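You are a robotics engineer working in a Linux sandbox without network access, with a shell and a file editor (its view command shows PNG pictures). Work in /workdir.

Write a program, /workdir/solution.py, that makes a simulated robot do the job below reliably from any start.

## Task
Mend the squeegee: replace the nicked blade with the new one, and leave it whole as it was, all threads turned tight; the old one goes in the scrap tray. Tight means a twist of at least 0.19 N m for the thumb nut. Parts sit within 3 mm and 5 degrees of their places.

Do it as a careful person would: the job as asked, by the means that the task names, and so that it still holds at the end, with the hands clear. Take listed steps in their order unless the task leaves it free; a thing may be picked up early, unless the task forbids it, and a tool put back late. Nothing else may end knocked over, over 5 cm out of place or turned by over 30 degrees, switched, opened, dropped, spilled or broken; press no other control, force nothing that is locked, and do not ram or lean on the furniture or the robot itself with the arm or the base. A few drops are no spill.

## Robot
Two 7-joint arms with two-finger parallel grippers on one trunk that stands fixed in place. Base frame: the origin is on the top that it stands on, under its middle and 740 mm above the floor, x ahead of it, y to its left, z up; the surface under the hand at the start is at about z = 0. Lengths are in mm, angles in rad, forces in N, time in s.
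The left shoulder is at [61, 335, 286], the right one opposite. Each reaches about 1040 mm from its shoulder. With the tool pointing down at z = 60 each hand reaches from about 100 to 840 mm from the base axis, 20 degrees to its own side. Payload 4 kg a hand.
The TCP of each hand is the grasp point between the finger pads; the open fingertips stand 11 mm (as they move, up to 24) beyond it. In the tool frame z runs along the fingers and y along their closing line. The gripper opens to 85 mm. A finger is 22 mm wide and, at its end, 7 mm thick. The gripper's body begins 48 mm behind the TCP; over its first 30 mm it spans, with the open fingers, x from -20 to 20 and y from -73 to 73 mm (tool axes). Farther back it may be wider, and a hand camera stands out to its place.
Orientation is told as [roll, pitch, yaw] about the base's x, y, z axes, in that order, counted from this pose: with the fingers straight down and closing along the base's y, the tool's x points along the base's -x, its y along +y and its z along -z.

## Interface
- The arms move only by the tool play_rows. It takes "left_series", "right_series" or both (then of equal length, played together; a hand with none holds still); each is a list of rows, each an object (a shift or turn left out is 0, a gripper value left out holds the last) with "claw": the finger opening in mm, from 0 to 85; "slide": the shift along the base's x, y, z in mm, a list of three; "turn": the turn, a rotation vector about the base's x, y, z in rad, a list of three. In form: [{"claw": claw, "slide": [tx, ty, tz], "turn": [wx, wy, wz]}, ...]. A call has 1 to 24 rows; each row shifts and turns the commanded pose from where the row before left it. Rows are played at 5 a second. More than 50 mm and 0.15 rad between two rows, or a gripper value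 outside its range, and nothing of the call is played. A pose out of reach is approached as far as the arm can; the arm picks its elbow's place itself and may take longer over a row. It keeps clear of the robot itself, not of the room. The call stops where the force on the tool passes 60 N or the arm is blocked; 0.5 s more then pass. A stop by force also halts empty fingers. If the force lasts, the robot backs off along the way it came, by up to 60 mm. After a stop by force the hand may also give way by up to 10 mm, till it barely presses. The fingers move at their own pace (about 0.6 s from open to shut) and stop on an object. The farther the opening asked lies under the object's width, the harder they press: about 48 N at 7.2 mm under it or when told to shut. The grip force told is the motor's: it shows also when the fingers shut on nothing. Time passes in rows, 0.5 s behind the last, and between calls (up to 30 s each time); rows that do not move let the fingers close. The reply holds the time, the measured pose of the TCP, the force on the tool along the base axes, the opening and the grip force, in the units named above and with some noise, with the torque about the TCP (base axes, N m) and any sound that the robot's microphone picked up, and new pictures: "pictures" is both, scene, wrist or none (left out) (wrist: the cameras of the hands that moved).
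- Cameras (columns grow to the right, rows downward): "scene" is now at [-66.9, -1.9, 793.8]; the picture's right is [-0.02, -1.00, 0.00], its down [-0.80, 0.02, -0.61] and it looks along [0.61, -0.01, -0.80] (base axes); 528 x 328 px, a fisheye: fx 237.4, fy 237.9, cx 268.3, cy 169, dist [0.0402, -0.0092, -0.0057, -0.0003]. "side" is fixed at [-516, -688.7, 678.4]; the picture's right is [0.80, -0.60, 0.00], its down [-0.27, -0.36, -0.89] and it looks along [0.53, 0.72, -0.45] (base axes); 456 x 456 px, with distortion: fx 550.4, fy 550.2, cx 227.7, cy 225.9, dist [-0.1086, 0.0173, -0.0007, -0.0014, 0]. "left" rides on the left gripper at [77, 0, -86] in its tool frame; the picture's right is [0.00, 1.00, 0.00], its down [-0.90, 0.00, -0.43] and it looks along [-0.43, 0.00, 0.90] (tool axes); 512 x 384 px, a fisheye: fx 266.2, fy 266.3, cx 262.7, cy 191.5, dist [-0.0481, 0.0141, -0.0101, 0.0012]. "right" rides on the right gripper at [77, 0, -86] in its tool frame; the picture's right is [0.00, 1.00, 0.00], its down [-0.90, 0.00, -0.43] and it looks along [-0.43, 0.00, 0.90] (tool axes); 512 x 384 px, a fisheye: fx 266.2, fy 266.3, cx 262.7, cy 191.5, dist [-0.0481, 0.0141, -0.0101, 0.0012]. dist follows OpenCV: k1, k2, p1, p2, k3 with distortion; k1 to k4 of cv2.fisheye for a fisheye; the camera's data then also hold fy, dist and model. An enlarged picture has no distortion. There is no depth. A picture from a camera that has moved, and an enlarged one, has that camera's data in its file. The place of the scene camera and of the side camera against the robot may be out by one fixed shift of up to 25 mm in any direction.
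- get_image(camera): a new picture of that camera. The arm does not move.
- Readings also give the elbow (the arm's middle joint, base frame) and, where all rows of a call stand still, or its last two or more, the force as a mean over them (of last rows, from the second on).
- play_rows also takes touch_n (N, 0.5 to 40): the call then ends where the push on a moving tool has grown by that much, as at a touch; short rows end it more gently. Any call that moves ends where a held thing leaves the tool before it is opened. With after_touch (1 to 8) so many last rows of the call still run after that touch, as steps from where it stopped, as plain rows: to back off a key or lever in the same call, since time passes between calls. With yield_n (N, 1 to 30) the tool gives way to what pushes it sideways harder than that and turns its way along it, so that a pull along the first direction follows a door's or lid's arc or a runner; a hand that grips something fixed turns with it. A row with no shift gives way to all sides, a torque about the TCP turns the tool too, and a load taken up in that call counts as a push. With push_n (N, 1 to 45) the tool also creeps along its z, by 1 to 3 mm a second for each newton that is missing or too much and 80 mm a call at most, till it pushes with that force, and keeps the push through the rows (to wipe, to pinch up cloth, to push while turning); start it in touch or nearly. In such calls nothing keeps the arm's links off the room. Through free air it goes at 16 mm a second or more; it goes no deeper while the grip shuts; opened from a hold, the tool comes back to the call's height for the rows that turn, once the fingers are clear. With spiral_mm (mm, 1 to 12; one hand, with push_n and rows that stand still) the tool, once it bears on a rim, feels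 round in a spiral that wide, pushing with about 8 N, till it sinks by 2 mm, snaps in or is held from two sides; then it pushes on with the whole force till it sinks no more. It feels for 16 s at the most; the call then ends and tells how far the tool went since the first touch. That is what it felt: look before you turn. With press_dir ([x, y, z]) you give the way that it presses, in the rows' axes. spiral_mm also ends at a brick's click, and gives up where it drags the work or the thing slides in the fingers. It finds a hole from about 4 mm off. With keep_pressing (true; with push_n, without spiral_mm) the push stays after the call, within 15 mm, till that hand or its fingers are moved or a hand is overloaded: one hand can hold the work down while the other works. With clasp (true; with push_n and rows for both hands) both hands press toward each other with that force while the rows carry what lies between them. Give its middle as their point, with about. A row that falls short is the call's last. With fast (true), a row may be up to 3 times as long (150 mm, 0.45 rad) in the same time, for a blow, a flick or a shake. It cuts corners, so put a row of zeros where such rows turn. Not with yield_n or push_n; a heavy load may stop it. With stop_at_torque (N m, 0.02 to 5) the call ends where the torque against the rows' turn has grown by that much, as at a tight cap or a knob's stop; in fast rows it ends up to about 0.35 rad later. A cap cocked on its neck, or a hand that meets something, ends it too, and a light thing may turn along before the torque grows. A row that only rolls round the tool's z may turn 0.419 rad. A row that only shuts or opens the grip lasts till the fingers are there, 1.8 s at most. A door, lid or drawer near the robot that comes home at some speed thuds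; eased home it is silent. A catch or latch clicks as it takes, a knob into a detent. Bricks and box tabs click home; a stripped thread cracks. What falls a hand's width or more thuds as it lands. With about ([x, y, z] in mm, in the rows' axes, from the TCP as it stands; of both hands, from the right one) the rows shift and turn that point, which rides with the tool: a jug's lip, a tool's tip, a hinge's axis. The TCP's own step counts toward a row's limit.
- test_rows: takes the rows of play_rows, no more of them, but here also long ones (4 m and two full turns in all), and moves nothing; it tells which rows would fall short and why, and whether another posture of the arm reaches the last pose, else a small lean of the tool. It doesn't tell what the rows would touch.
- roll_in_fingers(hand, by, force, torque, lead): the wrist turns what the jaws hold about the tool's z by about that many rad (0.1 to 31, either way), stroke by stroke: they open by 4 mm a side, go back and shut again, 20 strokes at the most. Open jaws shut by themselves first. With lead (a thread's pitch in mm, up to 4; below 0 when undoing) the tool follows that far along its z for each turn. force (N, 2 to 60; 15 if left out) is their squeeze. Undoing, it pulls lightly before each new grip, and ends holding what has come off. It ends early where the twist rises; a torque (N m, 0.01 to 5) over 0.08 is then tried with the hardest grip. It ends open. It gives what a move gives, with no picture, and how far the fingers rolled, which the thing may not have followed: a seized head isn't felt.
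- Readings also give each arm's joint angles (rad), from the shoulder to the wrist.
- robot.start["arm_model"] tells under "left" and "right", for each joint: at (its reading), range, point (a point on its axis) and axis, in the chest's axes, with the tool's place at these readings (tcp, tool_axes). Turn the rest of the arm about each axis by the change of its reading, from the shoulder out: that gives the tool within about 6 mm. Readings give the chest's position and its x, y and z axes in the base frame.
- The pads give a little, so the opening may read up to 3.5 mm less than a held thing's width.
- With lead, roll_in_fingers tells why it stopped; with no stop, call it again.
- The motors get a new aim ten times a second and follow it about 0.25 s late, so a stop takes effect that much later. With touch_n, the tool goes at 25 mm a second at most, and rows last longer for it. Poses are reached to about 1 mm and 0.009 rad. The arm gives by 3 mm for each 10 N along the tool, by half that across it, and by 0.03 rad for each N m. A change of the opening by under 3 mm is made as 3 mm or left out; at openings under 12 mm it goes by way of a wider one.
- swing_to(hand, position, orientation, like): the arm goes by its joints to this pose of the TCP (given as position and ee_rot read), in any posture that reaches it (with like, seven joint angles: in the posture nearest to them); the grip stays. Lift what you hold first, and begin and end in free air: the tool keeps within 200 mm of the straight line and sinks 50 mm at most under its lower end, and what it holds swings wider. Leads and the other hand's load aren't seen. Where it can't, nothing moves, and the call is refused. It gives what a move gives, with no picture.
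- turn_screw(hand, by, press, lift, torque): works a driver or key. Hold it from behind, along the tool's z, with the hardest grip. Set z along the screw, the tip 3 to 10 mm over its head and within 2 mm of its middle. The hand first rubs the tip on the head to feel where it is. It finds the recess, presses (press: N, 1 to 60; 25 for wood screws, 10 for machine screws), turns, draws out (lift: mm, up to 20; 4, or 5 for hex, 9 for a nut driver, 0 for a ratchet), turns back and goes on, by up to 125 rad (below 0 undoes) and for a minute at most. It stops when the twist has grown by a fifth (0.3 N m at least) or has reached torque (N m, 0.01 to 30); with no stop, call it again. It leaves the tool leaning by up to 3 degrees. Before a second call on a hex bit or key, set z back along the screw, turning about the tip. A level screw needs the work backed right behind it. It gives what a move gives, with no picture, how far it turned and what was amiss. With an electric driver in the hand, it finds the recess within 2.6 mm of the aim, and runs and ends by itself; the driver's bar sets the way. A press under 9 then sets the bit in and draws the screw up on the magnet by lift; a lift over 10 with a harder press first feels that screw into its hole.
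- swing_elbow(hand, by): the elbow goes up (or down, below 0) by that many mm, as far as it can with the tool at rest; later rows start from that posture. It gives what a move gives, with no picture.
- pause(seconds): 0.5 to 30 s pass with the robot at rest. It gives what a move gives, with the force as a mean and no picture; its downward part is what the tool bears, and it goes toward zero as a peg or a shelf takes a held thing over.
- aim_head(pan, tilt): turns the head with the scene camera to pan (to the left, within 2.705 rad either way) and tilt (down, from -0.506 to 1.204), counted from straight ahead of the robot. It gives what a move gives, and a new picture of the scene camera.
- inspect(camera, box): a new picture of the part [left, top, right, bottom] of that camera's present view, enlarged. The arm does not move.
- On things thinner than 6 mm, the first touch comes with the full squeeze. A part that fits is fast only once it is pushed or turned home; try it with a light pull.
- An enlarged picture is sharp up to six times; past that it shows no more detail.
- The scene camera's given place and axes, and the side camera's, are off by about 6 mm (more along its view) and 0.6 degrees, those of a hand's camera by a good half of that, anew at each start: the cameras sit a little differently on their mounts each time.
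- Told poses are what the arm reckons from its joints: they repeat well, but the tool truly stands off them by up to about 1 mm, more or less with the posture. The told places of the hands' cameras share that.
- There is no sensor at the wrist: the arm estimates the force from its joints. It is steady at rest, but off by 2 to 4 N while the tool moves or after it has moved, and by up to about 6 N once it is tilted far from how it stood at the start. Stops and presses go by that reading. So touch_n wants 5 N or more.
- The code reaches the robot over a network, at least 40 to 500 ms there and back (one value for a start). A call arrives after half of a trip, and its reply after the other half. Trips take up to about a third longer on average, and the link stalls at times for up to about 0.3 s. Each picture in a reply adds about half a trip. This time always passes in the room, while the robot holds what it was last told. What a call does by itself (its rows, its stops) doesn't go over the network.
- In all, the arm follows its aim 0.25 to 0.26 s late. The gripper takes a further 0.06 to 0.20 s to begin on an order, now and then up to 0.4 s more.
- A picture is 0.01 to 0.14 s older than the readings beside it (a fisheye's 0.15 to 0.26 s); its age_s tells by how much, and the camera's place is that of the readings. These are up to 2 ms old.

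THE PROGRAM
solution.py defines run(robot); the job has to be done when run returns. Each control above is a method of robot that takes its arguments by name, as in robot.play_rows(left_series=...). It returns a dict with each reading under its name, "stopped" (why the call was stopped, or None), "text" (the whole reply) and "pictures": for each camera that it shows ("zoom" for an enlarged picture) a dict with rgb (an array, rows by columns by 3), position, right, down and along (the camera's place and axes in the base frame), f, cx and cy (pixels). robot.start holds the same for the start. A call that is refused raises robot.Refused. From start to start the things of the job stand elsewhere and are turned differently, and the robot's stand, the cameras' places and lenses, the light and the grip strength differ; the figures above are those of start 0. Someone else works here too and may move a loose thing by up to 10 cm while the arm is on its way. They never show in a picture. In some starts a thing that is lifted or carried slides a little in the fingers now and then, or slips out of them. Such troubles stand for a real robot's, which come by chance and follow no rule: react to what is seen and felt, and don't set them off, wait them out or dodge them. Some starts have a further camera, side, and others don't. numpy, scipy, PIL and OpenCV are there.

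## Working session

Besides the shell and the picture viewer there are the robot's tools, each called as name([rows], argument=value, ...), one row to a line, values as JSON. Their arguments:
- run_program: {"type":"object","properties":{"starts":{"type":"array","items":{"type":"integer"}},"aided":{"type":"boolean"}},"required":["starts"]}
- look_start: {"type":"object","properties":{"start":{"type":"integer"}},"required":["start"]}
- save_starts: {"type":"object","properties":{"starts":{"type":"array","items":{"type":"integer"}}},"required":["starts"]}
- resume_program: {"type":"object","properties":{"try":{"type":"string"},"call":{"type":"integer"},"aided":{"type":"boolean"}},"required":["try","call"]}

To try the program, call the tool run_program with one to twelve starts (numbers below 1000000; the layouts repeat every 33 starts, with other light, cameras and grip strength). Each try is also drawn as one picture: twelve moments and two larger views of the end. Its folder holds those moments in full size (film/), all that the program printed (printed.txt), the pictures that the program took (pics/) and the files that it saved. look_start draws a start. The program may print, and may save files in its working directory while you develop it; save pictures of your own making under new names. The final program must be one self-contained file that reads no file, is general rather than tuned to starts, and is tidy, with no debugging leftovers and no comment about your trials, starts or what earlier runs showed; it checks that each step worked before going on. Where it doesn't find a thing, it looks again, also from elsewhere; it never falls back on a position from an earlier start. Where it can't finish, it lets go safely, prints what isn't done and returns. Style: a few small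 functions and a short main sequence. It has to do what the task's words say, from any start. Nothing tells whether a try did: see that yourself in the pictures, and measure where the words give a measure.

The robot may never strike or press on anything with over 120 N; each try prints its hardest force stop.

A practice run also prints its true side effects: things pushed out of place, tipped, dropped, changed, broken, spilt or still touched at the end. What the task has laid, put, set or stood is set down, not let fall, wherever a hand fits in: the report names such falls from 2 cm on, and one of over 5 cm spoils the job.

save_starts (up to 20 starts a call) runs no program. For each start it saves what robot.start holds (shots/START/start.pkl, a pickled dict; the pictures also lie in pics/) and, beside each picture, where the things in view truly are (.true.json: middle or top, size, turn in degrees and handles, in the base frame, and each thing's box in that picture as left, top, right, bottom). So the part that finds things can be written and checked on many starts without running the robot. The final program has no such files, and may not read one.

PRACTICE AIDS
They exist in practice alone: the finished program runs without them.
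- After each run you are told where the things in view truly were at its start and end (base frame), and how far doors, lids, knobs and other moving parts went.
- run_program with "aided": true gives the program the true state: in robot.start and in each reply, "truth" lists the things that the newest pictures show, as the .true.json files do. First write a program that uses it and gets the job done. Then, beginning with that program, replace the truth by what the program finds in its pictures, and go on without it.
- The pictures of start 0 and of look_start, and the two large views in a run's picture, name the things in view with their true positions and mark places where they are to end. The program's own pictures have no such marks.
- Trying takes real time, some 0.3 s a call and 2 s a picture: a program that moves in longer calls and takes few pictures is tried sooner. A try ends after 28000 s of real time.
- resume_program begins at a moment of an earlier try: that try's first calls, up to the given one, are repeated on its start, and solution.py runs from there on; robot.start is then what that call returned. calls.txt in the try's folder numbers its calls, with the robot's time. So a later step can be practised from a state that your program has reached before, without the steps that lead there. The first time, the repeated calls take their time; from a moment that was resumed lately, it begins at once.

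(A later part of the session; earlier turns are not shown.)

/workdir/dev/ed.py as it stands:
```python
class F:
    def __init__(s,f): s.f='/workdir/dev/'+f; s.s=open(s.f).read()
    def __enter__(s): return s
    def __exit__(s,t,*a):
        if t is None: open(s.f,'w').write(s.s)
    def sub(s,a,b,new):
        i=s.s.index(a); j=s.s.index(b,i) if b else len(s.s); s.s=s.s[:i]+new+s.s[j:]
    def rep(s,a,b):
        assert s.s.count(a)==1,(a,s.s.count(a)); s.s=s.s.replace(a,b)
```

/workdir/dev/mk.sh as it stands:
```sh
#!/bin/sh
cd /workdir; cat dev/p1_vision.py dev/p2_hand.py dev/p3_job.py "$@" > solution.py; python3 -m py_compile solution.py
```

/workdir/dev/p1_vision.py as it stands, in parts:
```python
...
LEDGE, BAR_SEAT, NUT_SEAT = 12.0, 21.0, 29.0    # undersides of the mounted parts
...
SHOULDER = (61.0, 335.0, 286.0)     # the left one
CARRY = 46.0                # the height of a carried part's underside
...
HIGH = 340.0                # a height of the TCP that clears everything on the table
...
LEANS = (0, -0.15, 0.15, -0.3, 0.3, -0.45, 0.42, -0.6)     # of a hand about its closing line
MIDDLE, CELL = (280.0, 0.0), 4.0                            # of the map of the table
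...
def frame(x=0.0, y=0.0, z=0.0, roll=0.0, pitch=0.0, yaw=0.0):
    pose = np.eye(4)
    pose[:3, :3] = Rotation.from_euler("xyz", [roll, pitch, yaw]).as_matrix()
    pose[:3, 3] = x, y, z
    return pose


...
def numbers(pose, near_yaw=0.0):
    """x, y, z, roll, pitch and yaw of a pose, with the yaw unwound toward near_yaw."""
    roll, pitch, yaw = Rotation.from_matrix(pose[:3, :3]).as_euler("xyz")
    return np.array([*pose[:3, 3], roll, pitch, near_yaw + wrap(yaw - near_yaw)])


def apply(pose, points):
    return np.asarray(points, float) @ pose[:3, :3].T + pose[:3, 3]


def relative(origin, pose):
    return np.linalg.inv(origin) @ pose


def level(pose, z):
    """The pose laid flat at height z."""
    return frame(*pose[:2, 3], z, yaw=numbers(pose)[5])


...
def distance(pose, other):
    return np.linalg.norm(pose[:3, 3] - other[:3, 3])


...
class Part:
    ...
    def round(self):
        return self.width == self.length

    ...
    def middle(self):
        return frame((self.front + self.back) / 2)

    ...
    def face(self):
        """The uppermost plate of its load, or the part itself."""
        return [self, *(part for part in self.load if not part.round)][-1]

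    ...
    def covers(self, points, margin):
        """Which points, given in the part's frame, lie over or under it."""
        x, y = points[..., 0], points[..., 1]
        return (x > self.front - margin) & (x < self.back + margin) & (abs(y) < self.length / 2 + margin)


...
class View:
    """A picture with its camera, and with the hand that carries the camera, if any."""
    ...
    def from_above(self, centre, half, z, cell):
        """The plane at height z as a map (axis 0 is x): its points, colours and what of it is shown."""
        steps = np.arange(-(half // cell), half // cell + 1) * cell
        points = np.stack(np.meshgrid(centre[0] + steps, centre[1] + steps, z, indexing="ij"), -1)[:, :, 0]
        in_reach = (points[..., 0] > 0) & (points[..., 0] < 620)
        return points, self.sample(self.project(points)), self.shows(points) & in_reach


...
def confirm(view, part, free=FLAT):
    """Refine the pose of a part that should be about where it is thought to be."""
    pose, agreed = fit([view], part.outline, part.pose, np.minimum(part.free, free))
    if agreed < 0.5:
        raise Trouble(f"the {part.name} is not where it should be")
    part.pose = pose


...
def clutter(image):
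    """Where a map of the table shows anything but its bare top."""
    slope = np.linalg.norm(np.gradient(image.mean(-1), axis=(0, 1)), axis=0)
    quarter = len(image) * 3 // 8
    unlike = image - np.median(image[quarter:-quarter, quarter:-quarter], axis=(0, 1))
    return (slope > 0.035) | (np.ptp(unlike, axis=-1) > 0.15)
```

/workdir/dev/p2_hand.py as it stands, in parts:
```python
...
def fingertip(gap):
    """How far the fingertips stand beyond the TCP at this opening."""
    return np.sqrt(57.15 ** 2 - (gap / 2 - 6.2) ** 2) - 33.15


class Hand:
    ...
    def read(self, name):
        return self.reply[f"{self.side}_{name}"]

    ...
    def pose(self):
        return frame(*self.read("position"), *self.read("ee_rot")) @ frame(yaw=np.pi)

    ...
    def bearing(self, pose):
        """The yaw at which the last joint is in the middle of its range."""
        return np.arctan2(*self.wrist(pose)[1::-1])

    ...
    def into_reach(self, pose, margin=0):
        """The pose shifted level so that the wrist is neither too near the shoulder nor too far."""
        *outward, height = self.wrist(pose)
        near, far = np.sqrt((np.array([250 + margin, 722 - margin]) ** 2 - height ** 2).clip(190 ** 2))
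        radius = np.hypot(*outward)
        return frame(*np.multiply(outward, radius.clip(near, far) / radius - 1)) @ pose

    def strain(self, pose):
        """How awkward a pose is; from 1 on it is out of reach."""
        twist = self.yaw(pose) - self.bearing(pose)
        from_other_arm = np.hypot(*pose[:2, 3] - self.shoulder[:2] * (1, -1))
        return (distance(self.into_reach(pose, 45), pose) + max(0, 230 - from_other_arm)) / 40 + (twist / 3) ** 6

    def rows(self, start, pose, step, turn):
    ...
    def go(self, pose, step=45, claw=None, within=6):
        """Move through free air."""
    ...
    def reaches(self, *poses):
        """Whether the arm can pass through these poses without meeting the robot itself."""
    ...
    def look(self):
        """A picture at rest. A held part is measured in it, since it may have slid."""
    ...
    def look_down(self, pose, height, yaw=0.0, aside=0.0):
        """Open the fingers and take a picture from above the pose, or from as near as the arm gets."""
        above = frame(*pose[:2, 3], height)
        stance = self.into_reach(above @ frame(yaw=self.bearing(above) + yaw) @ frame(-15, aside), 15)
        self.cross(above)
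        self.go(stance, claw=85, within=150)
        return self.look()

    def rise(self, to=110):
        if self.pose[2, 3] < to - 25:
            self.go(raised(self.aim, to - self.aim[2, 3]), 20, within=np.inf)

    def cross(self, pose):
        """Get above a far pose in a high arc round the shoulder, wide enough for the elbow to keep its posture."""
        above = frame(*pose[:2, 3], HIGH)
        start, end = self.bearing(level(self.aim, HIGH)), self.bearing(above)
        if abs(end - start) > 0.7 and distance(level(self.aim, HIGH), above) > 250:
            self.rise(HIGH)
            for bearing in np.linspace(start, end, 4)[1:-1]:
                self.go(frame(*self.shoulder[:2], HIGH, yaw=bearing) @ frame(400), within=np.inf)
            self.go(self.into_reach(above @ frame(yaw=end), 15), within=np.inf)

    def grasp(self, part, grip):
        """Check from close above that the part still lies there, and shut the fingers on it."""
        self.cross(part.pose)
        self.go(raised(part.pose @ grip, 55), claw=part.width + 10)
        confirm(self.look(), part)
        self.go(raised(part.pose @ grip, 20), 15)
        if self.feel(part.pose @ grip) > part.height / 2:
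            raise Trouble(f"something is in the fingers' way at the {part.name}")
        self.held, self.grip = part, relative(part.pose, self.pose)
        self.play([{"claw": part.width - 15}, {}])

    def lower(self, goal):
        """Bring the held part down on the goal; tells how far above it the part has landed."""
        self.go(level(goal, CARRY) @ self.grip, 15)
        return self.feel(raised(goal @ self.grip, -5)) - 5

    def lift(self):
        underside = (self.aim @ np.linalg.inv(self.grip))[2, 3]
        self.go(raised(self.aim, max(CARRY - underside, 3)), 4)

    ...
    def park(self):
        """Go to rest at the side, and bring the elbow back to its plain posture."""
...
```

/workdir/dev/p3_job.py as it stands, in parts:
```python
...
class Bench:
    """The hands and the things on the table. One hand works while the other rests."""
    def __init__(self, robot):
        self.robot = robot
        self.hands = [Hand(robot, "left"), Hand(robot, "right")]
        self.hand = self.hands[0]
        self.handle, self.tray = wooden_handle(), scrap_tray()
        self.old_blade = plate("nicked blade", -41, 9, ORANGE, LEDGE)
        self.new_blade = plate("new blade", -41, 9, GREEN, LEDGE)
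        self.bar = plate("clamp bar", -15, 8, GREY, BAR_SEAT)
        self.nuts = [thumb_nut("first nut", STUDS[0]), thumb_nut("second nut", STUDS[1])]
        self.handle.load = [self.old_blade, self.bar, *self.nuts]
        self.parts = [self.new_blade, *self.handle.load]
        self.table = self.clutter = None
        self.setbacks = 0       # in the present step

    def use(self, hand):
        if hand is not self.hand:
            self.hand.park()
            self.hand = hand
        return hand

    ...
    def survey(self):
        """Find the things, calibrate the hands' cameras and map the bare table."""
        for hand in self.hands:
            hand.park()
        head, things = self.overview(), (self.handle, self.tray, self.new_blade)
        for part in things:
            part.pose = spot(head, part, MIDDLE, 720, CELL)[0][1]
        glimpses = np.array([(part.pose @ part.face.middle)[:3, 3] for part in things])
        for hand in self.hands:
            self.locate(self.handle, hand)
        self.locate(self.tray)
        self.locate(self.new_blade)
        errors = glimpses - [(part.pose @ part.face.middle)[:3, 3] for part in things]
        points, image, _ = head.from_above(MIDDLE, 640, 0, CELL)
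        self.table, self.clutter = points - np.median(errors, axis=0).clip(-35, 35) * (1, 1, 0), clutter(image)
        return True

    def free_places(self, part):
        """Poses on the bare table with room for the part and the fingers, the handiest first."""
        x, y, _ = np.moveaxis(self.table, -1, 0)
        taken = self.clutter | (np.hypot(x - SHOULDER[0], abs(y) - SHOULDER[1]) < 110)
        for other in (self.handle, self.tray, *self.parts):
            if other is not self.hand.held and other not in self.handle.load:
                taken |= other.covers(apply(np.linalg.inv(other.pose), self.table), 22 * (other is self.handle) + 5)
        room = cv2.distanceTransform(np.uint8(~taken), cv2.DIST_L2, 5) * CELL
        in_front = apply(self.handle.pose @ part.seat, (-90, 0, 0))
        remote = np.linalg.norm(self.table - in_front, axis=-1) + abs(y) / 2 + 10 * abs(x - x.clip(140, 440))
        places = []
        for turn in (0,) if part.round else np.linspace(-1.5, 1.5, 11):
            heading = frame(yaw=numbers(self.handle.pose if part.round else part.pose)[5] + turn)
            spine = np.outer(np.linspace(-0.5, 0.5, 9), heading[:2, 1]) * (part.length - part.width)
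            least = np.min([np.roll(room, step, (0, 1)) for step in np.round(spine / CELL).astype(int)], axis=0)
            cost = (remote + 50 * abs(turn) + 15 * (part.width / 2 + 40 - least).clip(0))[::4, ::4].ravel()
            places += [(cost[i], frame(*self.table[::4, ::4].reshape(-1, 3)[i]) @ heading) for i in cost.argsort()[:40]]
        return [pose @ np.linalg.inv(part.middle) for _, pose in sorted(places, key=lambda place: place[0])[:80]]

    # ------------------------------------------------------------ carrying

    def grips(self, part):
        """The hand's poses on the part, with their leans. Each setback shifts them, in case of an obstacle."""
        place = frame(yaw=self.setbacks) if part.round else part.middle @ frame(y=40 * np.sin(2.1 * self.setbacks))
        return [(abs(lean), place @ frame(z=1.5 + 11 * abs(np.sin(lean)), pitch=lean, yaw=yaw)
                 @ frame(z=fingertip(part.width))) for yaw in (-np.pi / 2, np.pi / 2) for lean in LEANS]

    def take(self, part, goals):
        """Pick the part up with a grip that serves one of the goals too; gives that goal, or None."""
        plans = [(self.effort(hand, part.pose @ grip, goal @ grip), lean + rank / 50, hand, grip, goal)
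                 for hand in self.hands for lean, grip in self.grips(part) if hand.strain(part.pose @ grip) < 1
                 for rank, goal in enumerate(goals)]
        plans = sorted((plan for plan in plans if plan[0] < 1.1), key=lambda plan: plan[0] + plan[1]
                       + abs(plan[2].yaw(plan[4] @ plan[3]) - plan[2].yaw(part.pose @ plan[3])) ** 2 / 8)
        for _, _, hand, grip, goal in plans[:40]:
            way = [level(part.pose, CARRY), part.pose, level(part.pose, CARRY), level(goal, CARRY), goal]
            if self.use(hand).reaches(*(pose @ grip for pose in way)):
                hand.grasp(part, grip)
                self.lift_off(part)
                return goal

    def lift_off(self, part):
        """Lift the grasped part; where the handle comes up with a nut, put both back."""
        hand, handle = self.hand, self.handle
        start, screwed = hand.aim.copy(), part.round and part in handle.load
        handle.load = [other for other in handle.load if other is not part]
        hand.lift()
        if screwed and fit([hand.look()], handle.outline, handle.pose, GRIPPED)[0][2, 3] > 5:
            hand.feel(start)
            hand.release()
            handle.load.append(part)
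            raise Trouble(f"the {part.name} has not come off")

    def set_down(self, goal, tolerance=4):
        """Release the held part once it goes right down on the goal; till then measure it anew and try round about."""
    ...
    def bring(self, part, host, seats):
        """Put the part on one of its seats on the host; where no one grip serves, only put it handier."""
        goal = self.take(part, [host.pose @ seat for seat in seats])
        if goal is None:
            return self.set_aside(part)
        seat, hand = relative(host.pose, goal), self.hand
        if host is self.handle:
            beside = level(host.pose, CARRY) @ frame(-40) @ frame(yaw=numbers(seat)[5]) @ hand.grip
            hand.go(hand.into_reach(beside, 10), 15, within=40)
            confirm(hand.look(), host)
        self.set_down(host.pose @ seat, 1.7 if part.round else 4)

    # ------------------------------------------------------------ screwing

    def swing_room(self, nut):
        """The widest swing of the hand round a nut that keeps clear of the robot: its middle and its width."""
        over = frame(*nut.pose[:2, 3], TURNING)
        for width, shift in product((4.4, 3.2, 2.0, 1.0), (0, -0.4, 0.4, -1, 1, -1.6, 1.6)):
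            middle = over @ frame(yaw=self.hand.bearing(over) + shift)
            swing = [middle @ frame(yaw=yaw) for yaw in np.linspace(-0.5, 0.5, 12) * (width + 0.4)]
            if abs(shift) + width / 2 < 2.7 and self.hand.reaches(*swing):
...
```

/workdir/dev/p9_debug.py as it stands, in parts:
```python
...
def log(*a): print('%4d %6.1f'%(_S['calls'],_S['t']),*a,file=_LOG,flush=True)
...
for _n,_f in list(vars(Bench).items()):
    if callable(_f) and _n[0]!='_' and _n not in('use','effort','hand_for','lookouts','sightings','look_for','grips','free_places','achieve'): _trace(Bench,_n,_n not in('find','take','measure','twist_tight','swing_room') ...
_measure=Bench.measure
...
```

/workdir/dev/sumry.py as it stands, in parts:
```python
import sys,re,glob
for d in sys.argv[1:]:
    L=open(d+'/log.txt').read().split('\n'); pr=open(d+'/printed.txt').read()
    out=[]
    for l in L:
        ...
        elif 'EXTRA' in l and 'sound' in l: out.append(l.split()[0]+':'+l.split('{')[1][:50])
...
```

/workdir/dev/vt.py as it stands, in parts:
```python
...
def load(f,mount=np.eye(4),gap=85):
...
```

```bash
cd /workdir/runs; python3 ../dev/sumry.py 024_* | sed 's/hand did not get there: out of reach/X/g' | cut -c1-260; cat > ../dev/mv <<'E'
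#!/bin/sh
awk -v a=$2 -v b=$3 '$1>=a && $1<=b' /workdir/runs/$1/log.txt | grep -E "${4:- \. |!!!|>> |swing}" | sed -E 's/^ *([0-9]+) +[0-9.]+/\1/; s/ F \[.*gap \S+ \S+//; s/ +/ /g; s/, /,/g; s/\{.touch_n.: 7\}/touch/; s/\{.push_n[^}]*\}/push/; s/-?0\.00[0-9],/0,/g; s/stopped in row//' | cut -c1-${5:-130}
E
chmod +x ../dev/mv
```

```text
024_start129  882 1908.9 |  | NOT DONE mount new blade | 83:right X; 150:right X; 225:right X; 291:right X; 366:right X; 433:right X; 508:right X; 711:clamp bar is not in the fingers; 794:right X; 803:right X; 812:right X; 821:right X; 830:right X; 839:right X
024_start30  515 1261.9 |  | NOT DONE survey | 60:right X; 106:right X; 162:right X; 206:right X; 263:right X; 307:right X; 363:right X; 408:right X; 464:right X; 508:right X
024_start46  513 1065.9 |  | NOT DONE survey | 61:right X; 110:right X; 159:right X; 207:right X; 255:right X; 304:right X; 361:right X; 409:right X; 457:right X; 506:right X
024_start63  355  981.6 |  | NOT DONE mount new blade | 267:right X; 276:right X; 285:right X; 294:right X; 303:right X; 312:right X; 321:right X; 330:right X; 339:right X; 348:right X
024_start66  735 1677.6 | 0.24 | NOT DONE tighten second nut | 647:right X; 657:right X; 667:right X; 677:right X; 687:right X; 697:right X; 707:right X; 717:right X; 727:right X
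024_start80 1041 2488.9 |  | NOT DONE mount new blade | 443:new blade does not go down to its place; 516:new blade does not go down to its place; 589:new blade does not go down to its place; 662:new blade does not go down to its place; 735:new blade does not g
024_start86  600 1310.3 |  | NOT DONE tighten first nut | 369:first nut is not in the fingers; 516:right X; 527:left X; 538:right hand did not get there: stopped in row 3 (right hand):; 549:left X; 560:right X; 570:left X; 581:right X; 592:left X
024_start96  720 1487.3 |  | NOT DONE survey | 84:right X; 147:right X; 221:right X; 284:right X; 376:right X; 439:right X; 513:right X; 576:right X; 650:right X; 713:right X
```

```bash
cd /workdir/runs; echo == 66; ../dev/mv 024_start66 641 647; echo == 86; ../dev/lg 024_start86 366 370 '!!!|TRUE|EXTRA|grasp' 140; ../dev/lg 024_start86 370 520 '>> (locate|overview)|measure|find|!!!' 130 | head -40; ../dev/mv 024_start86 513 516;  ../dev/mv 024_start86 525 527
```

```text
== 66
641 . l 6 [339.5,740.4,340.0] [0,0,-2.178] j [-0.4 0.6 1. 0.4] 
642 . l 1 [340.1,739.5,340.5] [0,0,-2.147] j [-0.4 0.6 1. 0.4] 
643 swing [339.7,740.0,339.5] [-0.845,0.447,0.222,1.18,-0.096,1.524,0.052]
644 . r 8 [453.9,-407.6,340.8] [0,0,2.955] j [-0.1 0.2 0.2 0.1] 
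645 . r 7 [389.6,-107.4,340.5] [0,0.0,-2.531] j [ 0.4 0.2 -0.2 -0. ] 
646 . r 10 [165.8,247.6,339.6] [0,0,-1.751] j [ 1.2 0.8 -0.4 -0.1] 
647 . r 6 [163.1,247.7,286.3] [0.0,0,-1.925] j [ 1.2 0.7 -0.4 -0.3] 
647 !!! TROUBLE measure the right hand did not get there: out of reach
647 >> recover 
== 86
367 TRUE nut 334,217,8 y241 t0
369 !!! TROUBLE grasp the first nut is not in the fingers
376 >> locate first nut
385 measure first nut [303.9 163.8 0 0 0 -2] -> (0.06,[311.8 163.1 17.3 0 0 -2])
394 measure first nut [336.4 213.8 13 0 0 0] -> (1.02,[334 217.6 -0.2 0 0 0])
394 find first nut -> False 
394 >> locate handle
404 measure handle [189 -25.6 0 0 0 -1.2] -> (0.94,[188.9 -25.2 0 0 0 -1.2])
433 >> locate first nut
439 measure first nut [188.2 -86.2 36.7 0.3 0.2 -1.3] -> (0.26,[188.4 -66.6 21.6 0.3 0.2 -1.3])
448 measure first nut [43.2 -6.2 0 0 0 0] -> (0.59,[28 -21.7 53 0 0 0])
448 >> overview 
467 measure first nut [273.5 248.5 28 0 0 0] -> (0.25,[270.1 243.8 0.1 0 0 -180])
467 find first nut -> False 
467 >> locate handle
473 measure handle [188.6 -25.1 0 0 0 -1.3] -> (0.92,[188.9 -25.9 0 0 0 -1.4])
516 !!! TROUBLE grasp the right hand did not get there: out of reach
513 . r 9 [459.9,-371.2,340.2] [0,0.0,3.051] j [0.1 0.2 0.2 0.1] 
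514 . r 8 [340.3,-51.0,340.5] [0,0,-2.344] j [ 0.6 0.2 -0.2 -0. ] 
515 . r 7 [28.9,-22.3,340.5] [0,0.0,-1.464] j [ 1. 0. -0.7 -0. ] 
516 . r 17 [28.9,-23.1,302.1] [0.0,-0.052,-1.886] j [ 1. 0.1 -0.7 -0.5] 
516 !!! TROUBLE grasp the right hand did not get there: out of reach
516 >> recover 
525 . l 8 [343.8,52.6,340.4] [0,0.0,2.356] j [1. 0.2 0.2 0.1] 
526 . l 8 [27.9,-21.0,339.5] [0,0,1.48] j [ 1.4 0.1 -0.3 -0. ] 
527 . l 6 [29.5,-20.6,305.4] [0.0,0,1.368] j [ 1.4 0.1 -0.3 0.1] 
527 !!! TROUBLE measure the left hand did not get there: out of reach
527 >> recover 
```

```bash
cd /workdir/runs; ../dev/lg 024_start80 300 420 '>> (bring|set_aside|grasp|mount)|take|lower|fit|!!!|TRUE.*new blade|measure' 170 | head -48
```

```text
305 measure nicked blade [206.1 220.8 12 0 0 -8.9] -> (0.85,[205.8 220.8 12.6 0.1 0 -9])
319 measure scrap tray [185.7 -90.6 0 0 0 8.7] -> (0.95,[185 -91.2 0 0 0 8.9])
319 >> bring nicked blade scrap tray ([13 0 4 0 0 0])
320 >> grasp left nicked blade [-13 -8 24 -0 24.1 -90]
323 fit v060 [205.8 220.8 12.6 0 0 -9] -> ([204.9 220 12.6 0 0 -8.9],0.81)
327 take nicked blade ([197.9 -89.2 4 0 0 8.9],[172.2 -93.2 4 0 0 -171.1]) -> [197.9 -89.2 4 0 0 8.9] 
329 lower left [197.9 -89.2 4 0 0 8.9] -> 0.57 
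337 measure nicked blade [198.5 -89 4.6 -0.1 -0.1 9] -> (0.96,[198.2 -89.1 4 -0.1 -0.1 9.1])
343 measure scrap tray [185 -91.2 0 0 0 8.9] -> (0.98,[185 -91.3 0 0 0 8.9])
343 >> mount new blade
353 measure new blade [209.7 495.9 12.4 0 0 -26.6] -> (1.00,[209.8 496.3 12.4 0.1 0 -26.7])
364 measure handle [206.1 220.8 0 0 0 -8.9] -> (0.96,[206.3 220.9 0 0 0 -9.1])
364 >> bring new blade handle ([0 0 12 0 0 0])
364 take new blade ([206.3 220.9 12 0 0 -9.1]) -> None 
364 >> set_aside new blade
370 >> grasp left new blade [-13 5.8 23.6 0 17.2 90]
373 fit v069 [209.8 496.3 12.4 0 0 -26.7] -> ([209.5 496.1 12.4 0 0 -26.8],0.94)
377 TRUE new blade 199,501,50 y-27 t0
377 take new blade -> [362.2 498 0 0 0 -61] 
378 TRUE new blade 354,508,50 y-61 t0
379 TRUE new blade 355,509,5 y-61 t0
379 lower left [362.2 498 0 0 0 -61] -> 0.15 
381 >> mount new blade
387 measure new blade [361.9 498.2 0.1 0.1 -0 -60.8] -> (1.01,[361.7 497.8 0.3 0 -0 -60.7])
398 measure handle [206.3 220.9 0 0 0 -9.1] -> (0.97,[206.2 220.9 0 0 0 -9.1])
398 >> bring new blade handle ([0 0 12 0 0 0])
398 take new blade ([206.2 220.9 12 0 0 -9.1]) -> None 
398 >> set_aside new blade
404 >> grasp left new blade [-13 -2.9 22.6 0 -8.6 90]
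407 fit v074 [361.7 497.8 0.3 0 0 -60.7] -> ([361.6 497.4 0.3 0 0 -60.7],0.97)
410 TRUE new blade 355,508,5 y-61 t0
411 TRUE new blade 355,508,50 y-61 t0
411 take new blade -> [306.7 -335.5 0 0 0 -95.1] 
412 TRUE new blade 336,152,50 y-75 t0; leaflet 563,17,133 y41 t0
413 TRUE new blade 317,-203,49 y-90 t0; clamp bar 307,-367,4 y-23 t0; leaflet 557,-149,133 y97 t0
414 TRUE new blade 311,-320,51 y267 t6; clamp bar 298,-379,4 y-20 t0; leaflet 536,-183,134 y124 t1
415 TRUE new blade 309,-321,14 y266 t3; leaflet 543,-179,133 y124 t0
415 lower left [306.7 -335.5 0 0 0 -95.1] -> 9.82 
416 TRUE new blade 309,-321,50 y266 t4; leaflet 544,-181,133 y125 t0
417 TRUE new blade 310,-321,50 y266 t4
418 fit v075 [307.7 -334.6 45.7 -0.2 0.2 -94.8] -> ([304.7 -334.8 46.2 -4.4 0.2 -93.6],0.66)
419 TRUE new blade 313,-321,50 y264 t1; leaflet 542,-184,133 y128 t0
420 TRUE new blade 312,-322,13 y264 t1; leaflet 542,-183,133 y128 t0
420 lower left [306.7 -335.5 0 0 0 -95.1] -> 8.99 
```

```bash
cd /workdir/runs; ../dev/lg 024_start86 404 436 ' \. |grasp|lower|fit|!!!|TRUE|EXTRA' 150 | sed -E 's/ Tz \S+//' | tail -22; cat > ../dev/x1.py <<'E'

def experiment(robot):
    b=Bench(robot)
    for h in b.hands: h.park()
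    part=b.new_blade; part.pose=frame(164,321,12,yaw=np.radians(-2))@np.linalg.inv(part.middle)
    for h in b.hands:
        b.use(h)
        h.go(frame(330,60,200,yaw=h.bearing(frame(330,60,200))),within=np.inf)
        for yaw in (-np.pi/2,np.pi/2):
            for off in (-80,-40,0,40,80):
                o=''
                for lean in sorted(LEANS):
                    g=part.middle@frame(y=off)@frame(z=1.5+11*abs(np.sin(lean)),pitch=lean,yaw=yaw)@frame(z=fingertip(part.width))
                    o+=' %s%.1f'%('+' if h.reaches(level(part.pose,CARRY)@g,part.pose@g) else '-',h.strain(part.pose@g))
                print(h.side,'%+.1f'%yaw,off,o)
        if h.side=='right':
            for z in (57,100,145,200,260,340):
                print(z,[''.join('+' if h.reaches(frame(x,y,z,yaw=1.4+a)) else '-' for a in (-3,-1.6,-0.8,0,0.8,1.6)) for x,y in ((164,321),(164,260),(190,300),(194,222),(220,335))])
            rows,_=h.rows(h.place,frame(130,335,100,yaw=1.4),110,0.8); print(robot.test_rows(right_series=rows)['text'][:500])
E
cd /workdir; dev/mk.sh dev/p9_debug.py dev/x1.py
```

```text
421 lower left [187.3 -87.1 35 0 0 -1.3] -> 1.85 
422 . l 3 [188.1,-87.3,72] [0,-0.002,2.548] F [1.9,0.2,0.4] gap 25.2 35.7 
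422 TRUE nut 188,-87,54 y240 t0
424 fit v081 [187.2 -86.1 46.1 0.3 0.2 -1.3] -> ([187.1 -85.9 46.1 0.3 0.2 -1.3],0.87)
425 . l 1 [188,-86.8,71.4] [0.002,0.01,2.546] F [2.3,-0.9,0.7] gap 25.2 36.1 
426 . l 8 touch [188,-87.6,62.3] [0.002,0.01,2.548] F [1.3,-0.3,0] gap 25.2 35.9 stopped in row 8 (left hand): the force on the tool changed b
426 TRUE nut 188,-88,45 y240 t0
426 lower left [187.3 -87.1 35 0 0 -1.3] -> 1.85 
427 . l 3 [188,-87.4,72.1] [0.002,0.01,2.546] F [0.2,0.4,0.1] gap 25.2 36.1 
427 TRUE nut 188,-88,55 y240 t0
428 TRUE nut 188,-88,54 y240 t0
429 fit v082 [187.2 -86.2 46.2 -0.2 -0.3 -1.3] -> ([187.4 -86.6 46.2 -0.2 -0.3 -1.3],0.85)
430 . l 1 [189.1,-87.8,71.8] [0,-0.002,2.548] F [0.4,-1.5,0.6] gap 25.2 35.3 
430 TRUE nut 189,-88,54 y240 t0
431 . l 8 touch [189.1,-87,62.1] [0,-0.002,2.548] F [1.1,-2.8,1.6] gap 25.2 36.5 stopped in row 7 (left hand): the force on the tool changed 
431 TRUE nut 270,244,8 y235 t0; nut 189,-87,45 y240 t0
431 lower left [188.6 -87.1 35 0 0 -1.3] -> 1.65 
432 . l 1 [189.1,-87.1,62.1] [0,-0.002,2.548] F [1.2,-3.1,1.2] gap 36.1 0 
432 TRUE nut 197,-85,41 y226 t75
433 . l 3 [189.3,-87.4,110.1] [0,-0.002,2.547] F [-0.4,0.2,-0.9] gap 36.1 0.1 
433 TRUE clamp bar 189,-26,25 y-2 t0; nut 210,-74,25 y177 t93
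434 . l 11 [195.5,-72.5,96.7] [-0.003,0.002,1.065] F [0.2,0.6,1.4] gap 85.1 0.1 
```

run_program(starts=[30], aided=true)

```text
start 30: the program ran to its end; ended at 255 s after 359 calls; force stops 0; side effects: none; picture: runs/025_start30/film.png
truly, at the start (base frame, mm): squeegee handle middle [323.0, 52.0, 18.0], turned -147.0 degrees; new blade middle [164.0, 321.0, 17.0], turned -92.0 degrees; clamp bar middle [305.0, 80.0, 25.0], turned -147.0 degrees; thumb nut middle [357.0, 114.0, 36.0], turned -147.0 degrees; thumb nut middle [253.0, 46.0, 36.0], turned -147.0 degrees; nicked blade middle [298.0, 91.0, 16.0], turned -147.0 degrees; scrap top [345.0, -233.0, 4.0], turned -114.0 degrees; leaflet middle [593.0, 76.0, 133.0], turned -92.0 degrees; scrap tray middle [345.0, -233.0, 15.0], turned -114.0 degrees; blade rest middle [164.0, 321.0, 6.0], turned -92.0 degrees; screen ink pot middle [620.0, -388.0, 65.0], turned -102.0 degrees
truly, at the end (base frame, mm): squeegee handle middle [323.0, 52.0, 18.0], turned -147.0 degrees; new blade middle [164.0, 321.0, 17.0], turned -92.0 degrees; clamp bar middle [305.0, 80.0, 25.0], turned -147.0 degrees; thumb nut middle [357.0, 114.0, 36.0], turned -147.0 degrees; thumb nut middle [253.0, 46.0, 36.0], turned -147.0 degrees; nicked blade middle [298.0, 91.0, 16.0], turned -147.0 degrees; scrap top [345.0, -233.0, 4.0], turned -114.0 degrees; leaflet middle [593.0, 76.0, 133.0], turned -92.0 degrees; scrap tray middle [345.0, -233.0, 15.0], turned -114.0 degrees; blade rest middle [164.0, 321.0, 6.0], turned -92.0 degrees
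left -1.6 -80  -4.1 -4.5 -4.7 -4.5 -3.8 -2.9 -1.9 +1.1
left -1.6 -40  -3.4 -4.1 -4.5 -4.7 -4.4 -3.7 -2.8 -2.0
left -1.6 0  -2.7 -3.4 -4.1 -4.6 -4.7 -4.3 -3.6 -2.9
left -1.6 40  +1.9 -2.7 -3.5 -4.2 -4.6 -4.6 -4.2 -3.6
left -1.6 80  +1.1 +1.9 -2.8 -3.6 -4.3 -4.7 -4.6 -4.3
left +1.6 -80  +0.6 +1.5 -2.4 -3.2 -4.0 -4.5 -4.7 -4.5
left +1.6 -40  +1.5 -2.3 -3.1 -3.9 -4.5 -4.7 -4.4 -4.0
left +1.6 0  -2.3 -3.1 -3.8 -4.4 -4.7 -4.5 -3.9 -3.3
left +1.6 40  -3.1 -3.8 -4.3 -4.7 -4.6 -4.0 -3.2 -2.5
left +1.6 80  -3.8 -4.3 -4.7 -4.6 -4.1 -3.3 -2.4 +1.6
right -1.6 -80  -5.9 -4.8 -3.6 +3.4 +3.3 +3.3 +3.2 +3.1
right -1.6 -40  -7.4 -6.3 -5.1 -4.0 -3.9 -3.8 +3.8 +3.7
right -1.6 0  -8.6 -7.5 -6.4 -5.2 -4.2 -4.2 -4.1 -4.1
right -1.6 40  -9.4 -8.3 -7.2 -6.1 -4.8 -4.1 -4.1 -4.1
right -1.6 80  -9.9 -8.9 -7.8 -6.6 -5.4 -4.2 -3.7 -3.8
right +1.6 -80  +2.1 +2.2 +2.2 +2.3 +2.3 +2.4 -2.6 -3.5
right +1.6 -40  +2.7 +2.8 +2.8 -2.8 -2.9 -2.9 -4.1 -5.0
right +1.6 0  -3.1 -3.1 -3.1 -3.1 -3.2 -4.1 -5.3 -6.2
right +1.6 40  -3.1 -3.1 -3.1 -3.1 -3.8 -5.0 -6.1 -7.0
right +1.6 80  -2.8 -2.7 -2.7 -3.2 -4.4 -5.5 -6.7 -7.5
57 ['--+---', '++-+--', '++++--', '++++++', '++++++']
100 ['--+---', '++-+--', '++++--', '++++++', '++++++']
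145 ['------', '++-+--', '++++--', '++++++', '++++++']
200 ['------', '++----', '-++-+-', '++++++', '++++++']
260 ['-++---', '++--++', '-++-++', '++++++', '-+++++']
340 ['------', '++++++', '++++-+', '++++++', '------']
right hand would fall short: row 4 (row 4: the arm would meet the robot's body; short by 83.0 mm and 0.105 rad; no clear posture reaches the last pose from here)
```

```bash
cd /workdir/runs; for d in 023_* 024_*; do echo -n "${d#0*start}: "; grep -E 'lower \w+ \[\S+ \S+ 35.0' $d/log.txt | awk '{printf "%s ",$NF}'; done; echo; cd /workdir; cat > dev/cm.py <<'E'
import sys,pickle,glob,json; sys.path.insert(0,'/workdir')
exec(open('/workdir/dev/p1_vision.py').read())
T=[]
for d in sys.argv[1:]:
    p=pickle.load(open(f'/workdir/runs/{d}/v001.pkl','rb')); v=View(p)
    pts,im,sh=v.from_above(MIDDLE,640,0,CELL); c=clutter(im)
    rgb=np.uint8((np.exp(im)-20).clip(0,255))
    big=cv2.morphologyEx(cv2.morphologyEx(np.uint8(c),cv2.MORPH_CLOSE,np.ones((5,5))),cv2.MORPH_OPEN,np.ones((9,9)))
    m=np.dstack([c*255,big*255,c*0]).astype(np.uint8)
    T.append(np.vstack([a[90:250][::-1,::-1] for a in (rgb,m)]))
cv2.imwrite('/workdir/dev/cm.png',np.hstack(T)[...,::-1])
E
python3 dev/cm.py 024_start80 024_start66 023_start35 023_start97
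```

```text
29: -0.25 0.41 30: 32: 0.35 -0.05 35: 1.17 0.16 36: 0.67 -0.24 37: 0.34 0.09 39: 0.37 -0.42 40: -0.12 0.26 41: -0.29 -0.41 71: 0.14 0.34 84: 0.21 -0.17 97: 0.10 0.78 129: 30: 46: 63: 66: -0.61 0.13 80: 86: 1.85 1.85 1.65 96: 
```

View /workdir/dev/cm.png

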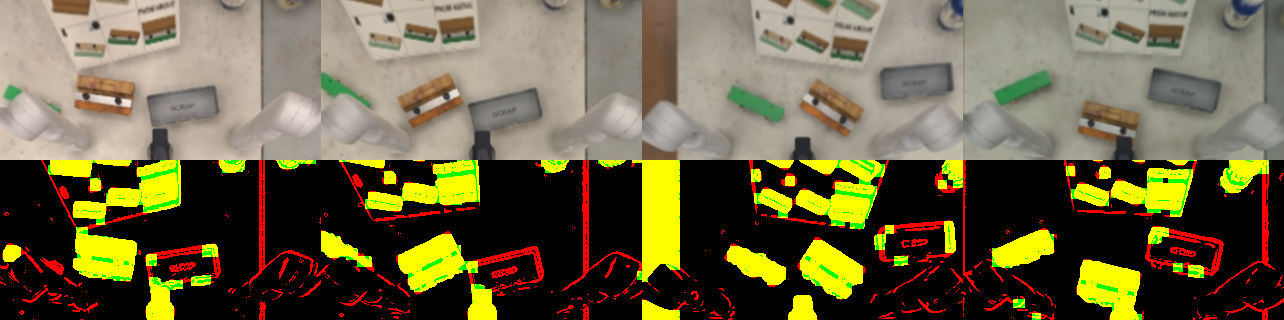

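```bash
cd /workdir/dev; cat > e2.py <<'E'
from ed import F
with F('p1_vision.py') as f:
    f.rep("in_reach = (points[..., 0] > 0) &","in_reach = (points[..., 0] > 50) &")
    f.rep("""    return (slope > 0.035) | (np.ptp(unlike, axis=-1) > 0.15)""",
"""    marked = (slope > 0.035) | (np.ptp(unlike, axis=-1) > 0.15)
    patches = cv2.connectedComponents(np.uint8(marked))[1]
    return marked & (np.bincount(patches.ravel())[patches] > 8)""")
with F('p2_hand.py') as f:
    f.rep("""        return (distance(self.into_reach(pose, 45), pose) + max(0, 230 - from_other_arm)) / 40 + (twist / 3) ** 6
""","""        return distance(self.into_reach(pose, 45), pose) / 40 + max(0, 135 - from_other_arm) / 3 + (twist / 3) ** 6
""")
    f.rep("How awkward a pose is; from 1 on it is out of reach.","How awkward a pose is; somewhere between 1 and 2 it gets out of reach.")
    f.sub("    def cross(self","    def grasp",'''    def cross(self, pose):
        """Head for a far pose in a high arc round the shoulder, wide enough for the elbow to keep its posture."""
        here, there = level(self.aim, HIGH), level(pose, HIGH)
        bearings = np.linspace(self.bearing(here), self.bearing(there), 5)
        if np.ptp(bearings) > 0.7 and distance(here, there) > 250:
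            self.rise(HIGH)
            for bearing in bearings[1:-1]:
                self.go(frame(*self.shoulder[:2], HIGH, yaw=bearing) @ frame(380), within=np.inf)

''')
    f.rep("self.go(stance, claw=85, within=150)","self.go(stance, claw=85, within=np.inf)")
with F('p3_job.py') as f:
    f.rep("self.table = self.clutter = None","self.table = self.clutter = self.obstacles = None")
    f.sub("        errors = glimpses -","    # ------------------------------------------------------------ carrying",'''        errors = glimpses - [(part.pose @ part.face.middle)[:3, 3] for part in things]
        points, image, _ = head.from_above(MIDDLE, 640, 0, CELL)
        self.table = points - np.median(errors, axis=0).clip(-35, 35) * (1, 1, 0)
        self.clutter = clutter(image) | (np.linalg.norm(abs(self.table[..., :2]) - SHOULDER[:2], axis=-1) < 110)
        self.obstacles = self.clutter & ~np.any([self.under(part, 50) for part in things], axis=0)
        return True

    def under(self, part, margin):
        return part.covers(apply(np.linalg.inv(part.pose), self.table), margin)

    def clearance(self, marked, points):
        """How far the points are from what is marked in a map of the table."""
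        cells = np.round((points - self.table[0, 0]) / CELL).astype(int).clip(0, len(marked) - 1)
        return cv2.distanceTransform(np.uint8(~marked), cv2.DIST_L2, 5)[cells[..., 0], cells[..., 1]] * CELL

    def free_places(self, part):
        """Poses on the bare table with room for the part and a clear way there, the handiest first."""
        others = [other for other in (self.tray, *self.parts) if other is not part and other not in self.handle.load]
        taken = np.any([self.clutter, self.under(self.handle, 27), *(self.under(other, 5) for other in others)], axis=0)
        x, y, _ = (middles := self.table[::4, ::4].reshape(-1, 3)).T
        in_front = apply(self.handle.pose @ part.seat, (-90, 0, 0))
        remote = np.linalg.norm(middles - in_front, axis=-1) + abs(y) / 2 + 10 * abs(x - x.clip(140, 440))
        spine, places = np.outer(np.linspace(-0.5, 0.5, 9), (0, part.length - part.width, 0)), []
        for turn in (0,) if part.round else np.linspace(-1.5, 1.5, 11):
            heading = frame(yaw=numbers(self.handle.pose if part.round else part.pose)[5] + turn)
            ways = np.linspace(apply(part.pose @ part.middle, spine), middles[:, None] + apply(heading, spine), 16)
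            room = self.clearance(taken, ways[-1]).min(-1) - part.width / 2
            berth = self.clearance(self.obstacles, ways).min(-1) - part.width / 2
            cost = remote + 50 * abs(turn) + 15 * (40 - room).clip(0) + 10 * (25 - berth).clip(0).sum(0)
            places += [(cost[i], frame(*middles[i]) @ heading) for i in cost.argsort()[:40] if room[i] > 15]
        places.sort(key=lambda place: place[0])
        good = [pose for cost, pose in places if cost < places[0][0] + 300 * (1 + self.setbacks)]
        return [pose @ np.linalg.inv(part.middle) for pose in good[::len(good) // 50 + 1]]

''')
    f.sub("    def grips(self","    def lift_off",'''    def grips(self, part):
        """The hand's poses on the part, each with how odd it is. Setbacks shift them, in case of an obstacle."""
        for along, yaw, lean in product((0,) if part.round else (0, -35, 35, -75, 75), (-np.pi / 2, np.pi / 2), LEANS):
            place = part.middle @ frame(y=along, yaw=self.setbacks * part.round)
            grip = place @ frame(z=1.5 + 11 * abs(np.sin(lean)), pitch=lean, yaw=yaw) @ frame(z=fingertip(part.width))
            yield abs(lean) + abs(along - 40 * np.sin(2.1 * self.setbacks)) / 70, grip

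    def plans(self, part, goals):
        """The ways to carry the part to one of the goals, each with its cost: hand, grip and goal."""
        for hand, (oddness, grip) in product(self.hands, self.grips(part)):
            pick = part.pose @ grip
            for rank, goal in enumerate(goals if hand.strain(pick) < 2 else ()):
                effort, turn = self.effort(hand, pick, goal @ grip), hand.yaw(goal @ grip) - hand.yaw(pick)
                if effort < 2:
                    yield effort + oddness + rank / 50 + turn ** 2 / 8, hand, grip, goal

    def take(self, part, goals):
        """Pick the part up with a grip that serves one of the goals too; gives that goal, or None."""
        plans = sorted(self.plans(part, goals), key=lambda plan: plan[0])
        while plans:
            _, hand, grip, goal = plans[0]
            way = [level(part.pose, CARRY), part.pose, level(part.pose, CARRY), level(goal, CARRY), goal]
            if self.use(hand).reaches(*(pose @ grip for pose in way)):
                hand.grasp(part, grip)
                self.lift_off(part)
                return goal
            plans = [plan for plan in plans if plan[1] is not hand or plan[2] is not grip]

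''')
    f.sub("        if host is self.handle:\n            beside","    # ------------------------------------------------------------ screwing",'''        if part.round:      # a nut that misses its stud lands only 2.3 mm too high, so gauge the height on the bar
            tolerance = hand.lower(host.pose @ frame(0, seat[1, 3] / 2, NUT_SEAT)) + 1.1
            hand.lift()
        if host is self.handle:
            hand.go(hand.into_reach(level(host.pose, CARRY) @ frame(-40) @ hand.grip, 10), 15, within=np.inf)
            confirm(hand.look(), host)
        self.set_down(host.pose @ seat, tolerance)

''')
    f.rep("seat, hand = relative(host.pose, goal), self.hand","seat, hand, tolerance = relative(host.pose, goal), self.hand, 4")
with F('p9_debug.py') as f:
    f.rep("'free_places','achieve')","'free_places','achieve','plans','under','clearance')")
E
python3 e2.py && cd .. && dev/mk.sh dev/p9_debug.py
```

```text
(no output)
```

```bash
cd /workdir/dev; python3 - <<'E'
from ed import F
with F('p3_job.py') as f:
    f.rep("plans = [plan for plan in plans if plan[1] is not hand or plan[2] is not grip]",
          "plans = [plan for plan in plans if plan[2] is not grip or distance(plan[3], goal) > 100]")
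    f.rep("""        for hand, (oddness, grip) in product(self.hands, self.grips(part)):
            pick = part.pose @ grip
            for rank, goal in enumerate(goals if hand.strain(pick) < 2 else ()):
                effort, turn = self.effort(hand, pick, goal @ grip), hand.yaw(goal @ grip) - hand.yaw(pick)
                if effort < 2:
                    yield effort + oddness + rank / 50 + turn ** 2 / 8, hand, grip, goal
""","""        for hand in self.hands:
            for oddness, grip in self.grips(part):
                pick = part.pose @ grip
                for rank, goal in enumerate(goals if hand.strain(pick) < 2 else ()):
                    effort, turn = self.effort(hand, pick, goal @ grip), hand.yaw(goal @ grip) - hand.yaw(pick)
                    if effort < 2:
                        yield effort + oddness + rank / 50 + turn ** 2 / 8, hand, grip, goal
""")
E
cd .. && dev/mk.sh dev/p9_debug.py && echo ok
```

```text
ok
```

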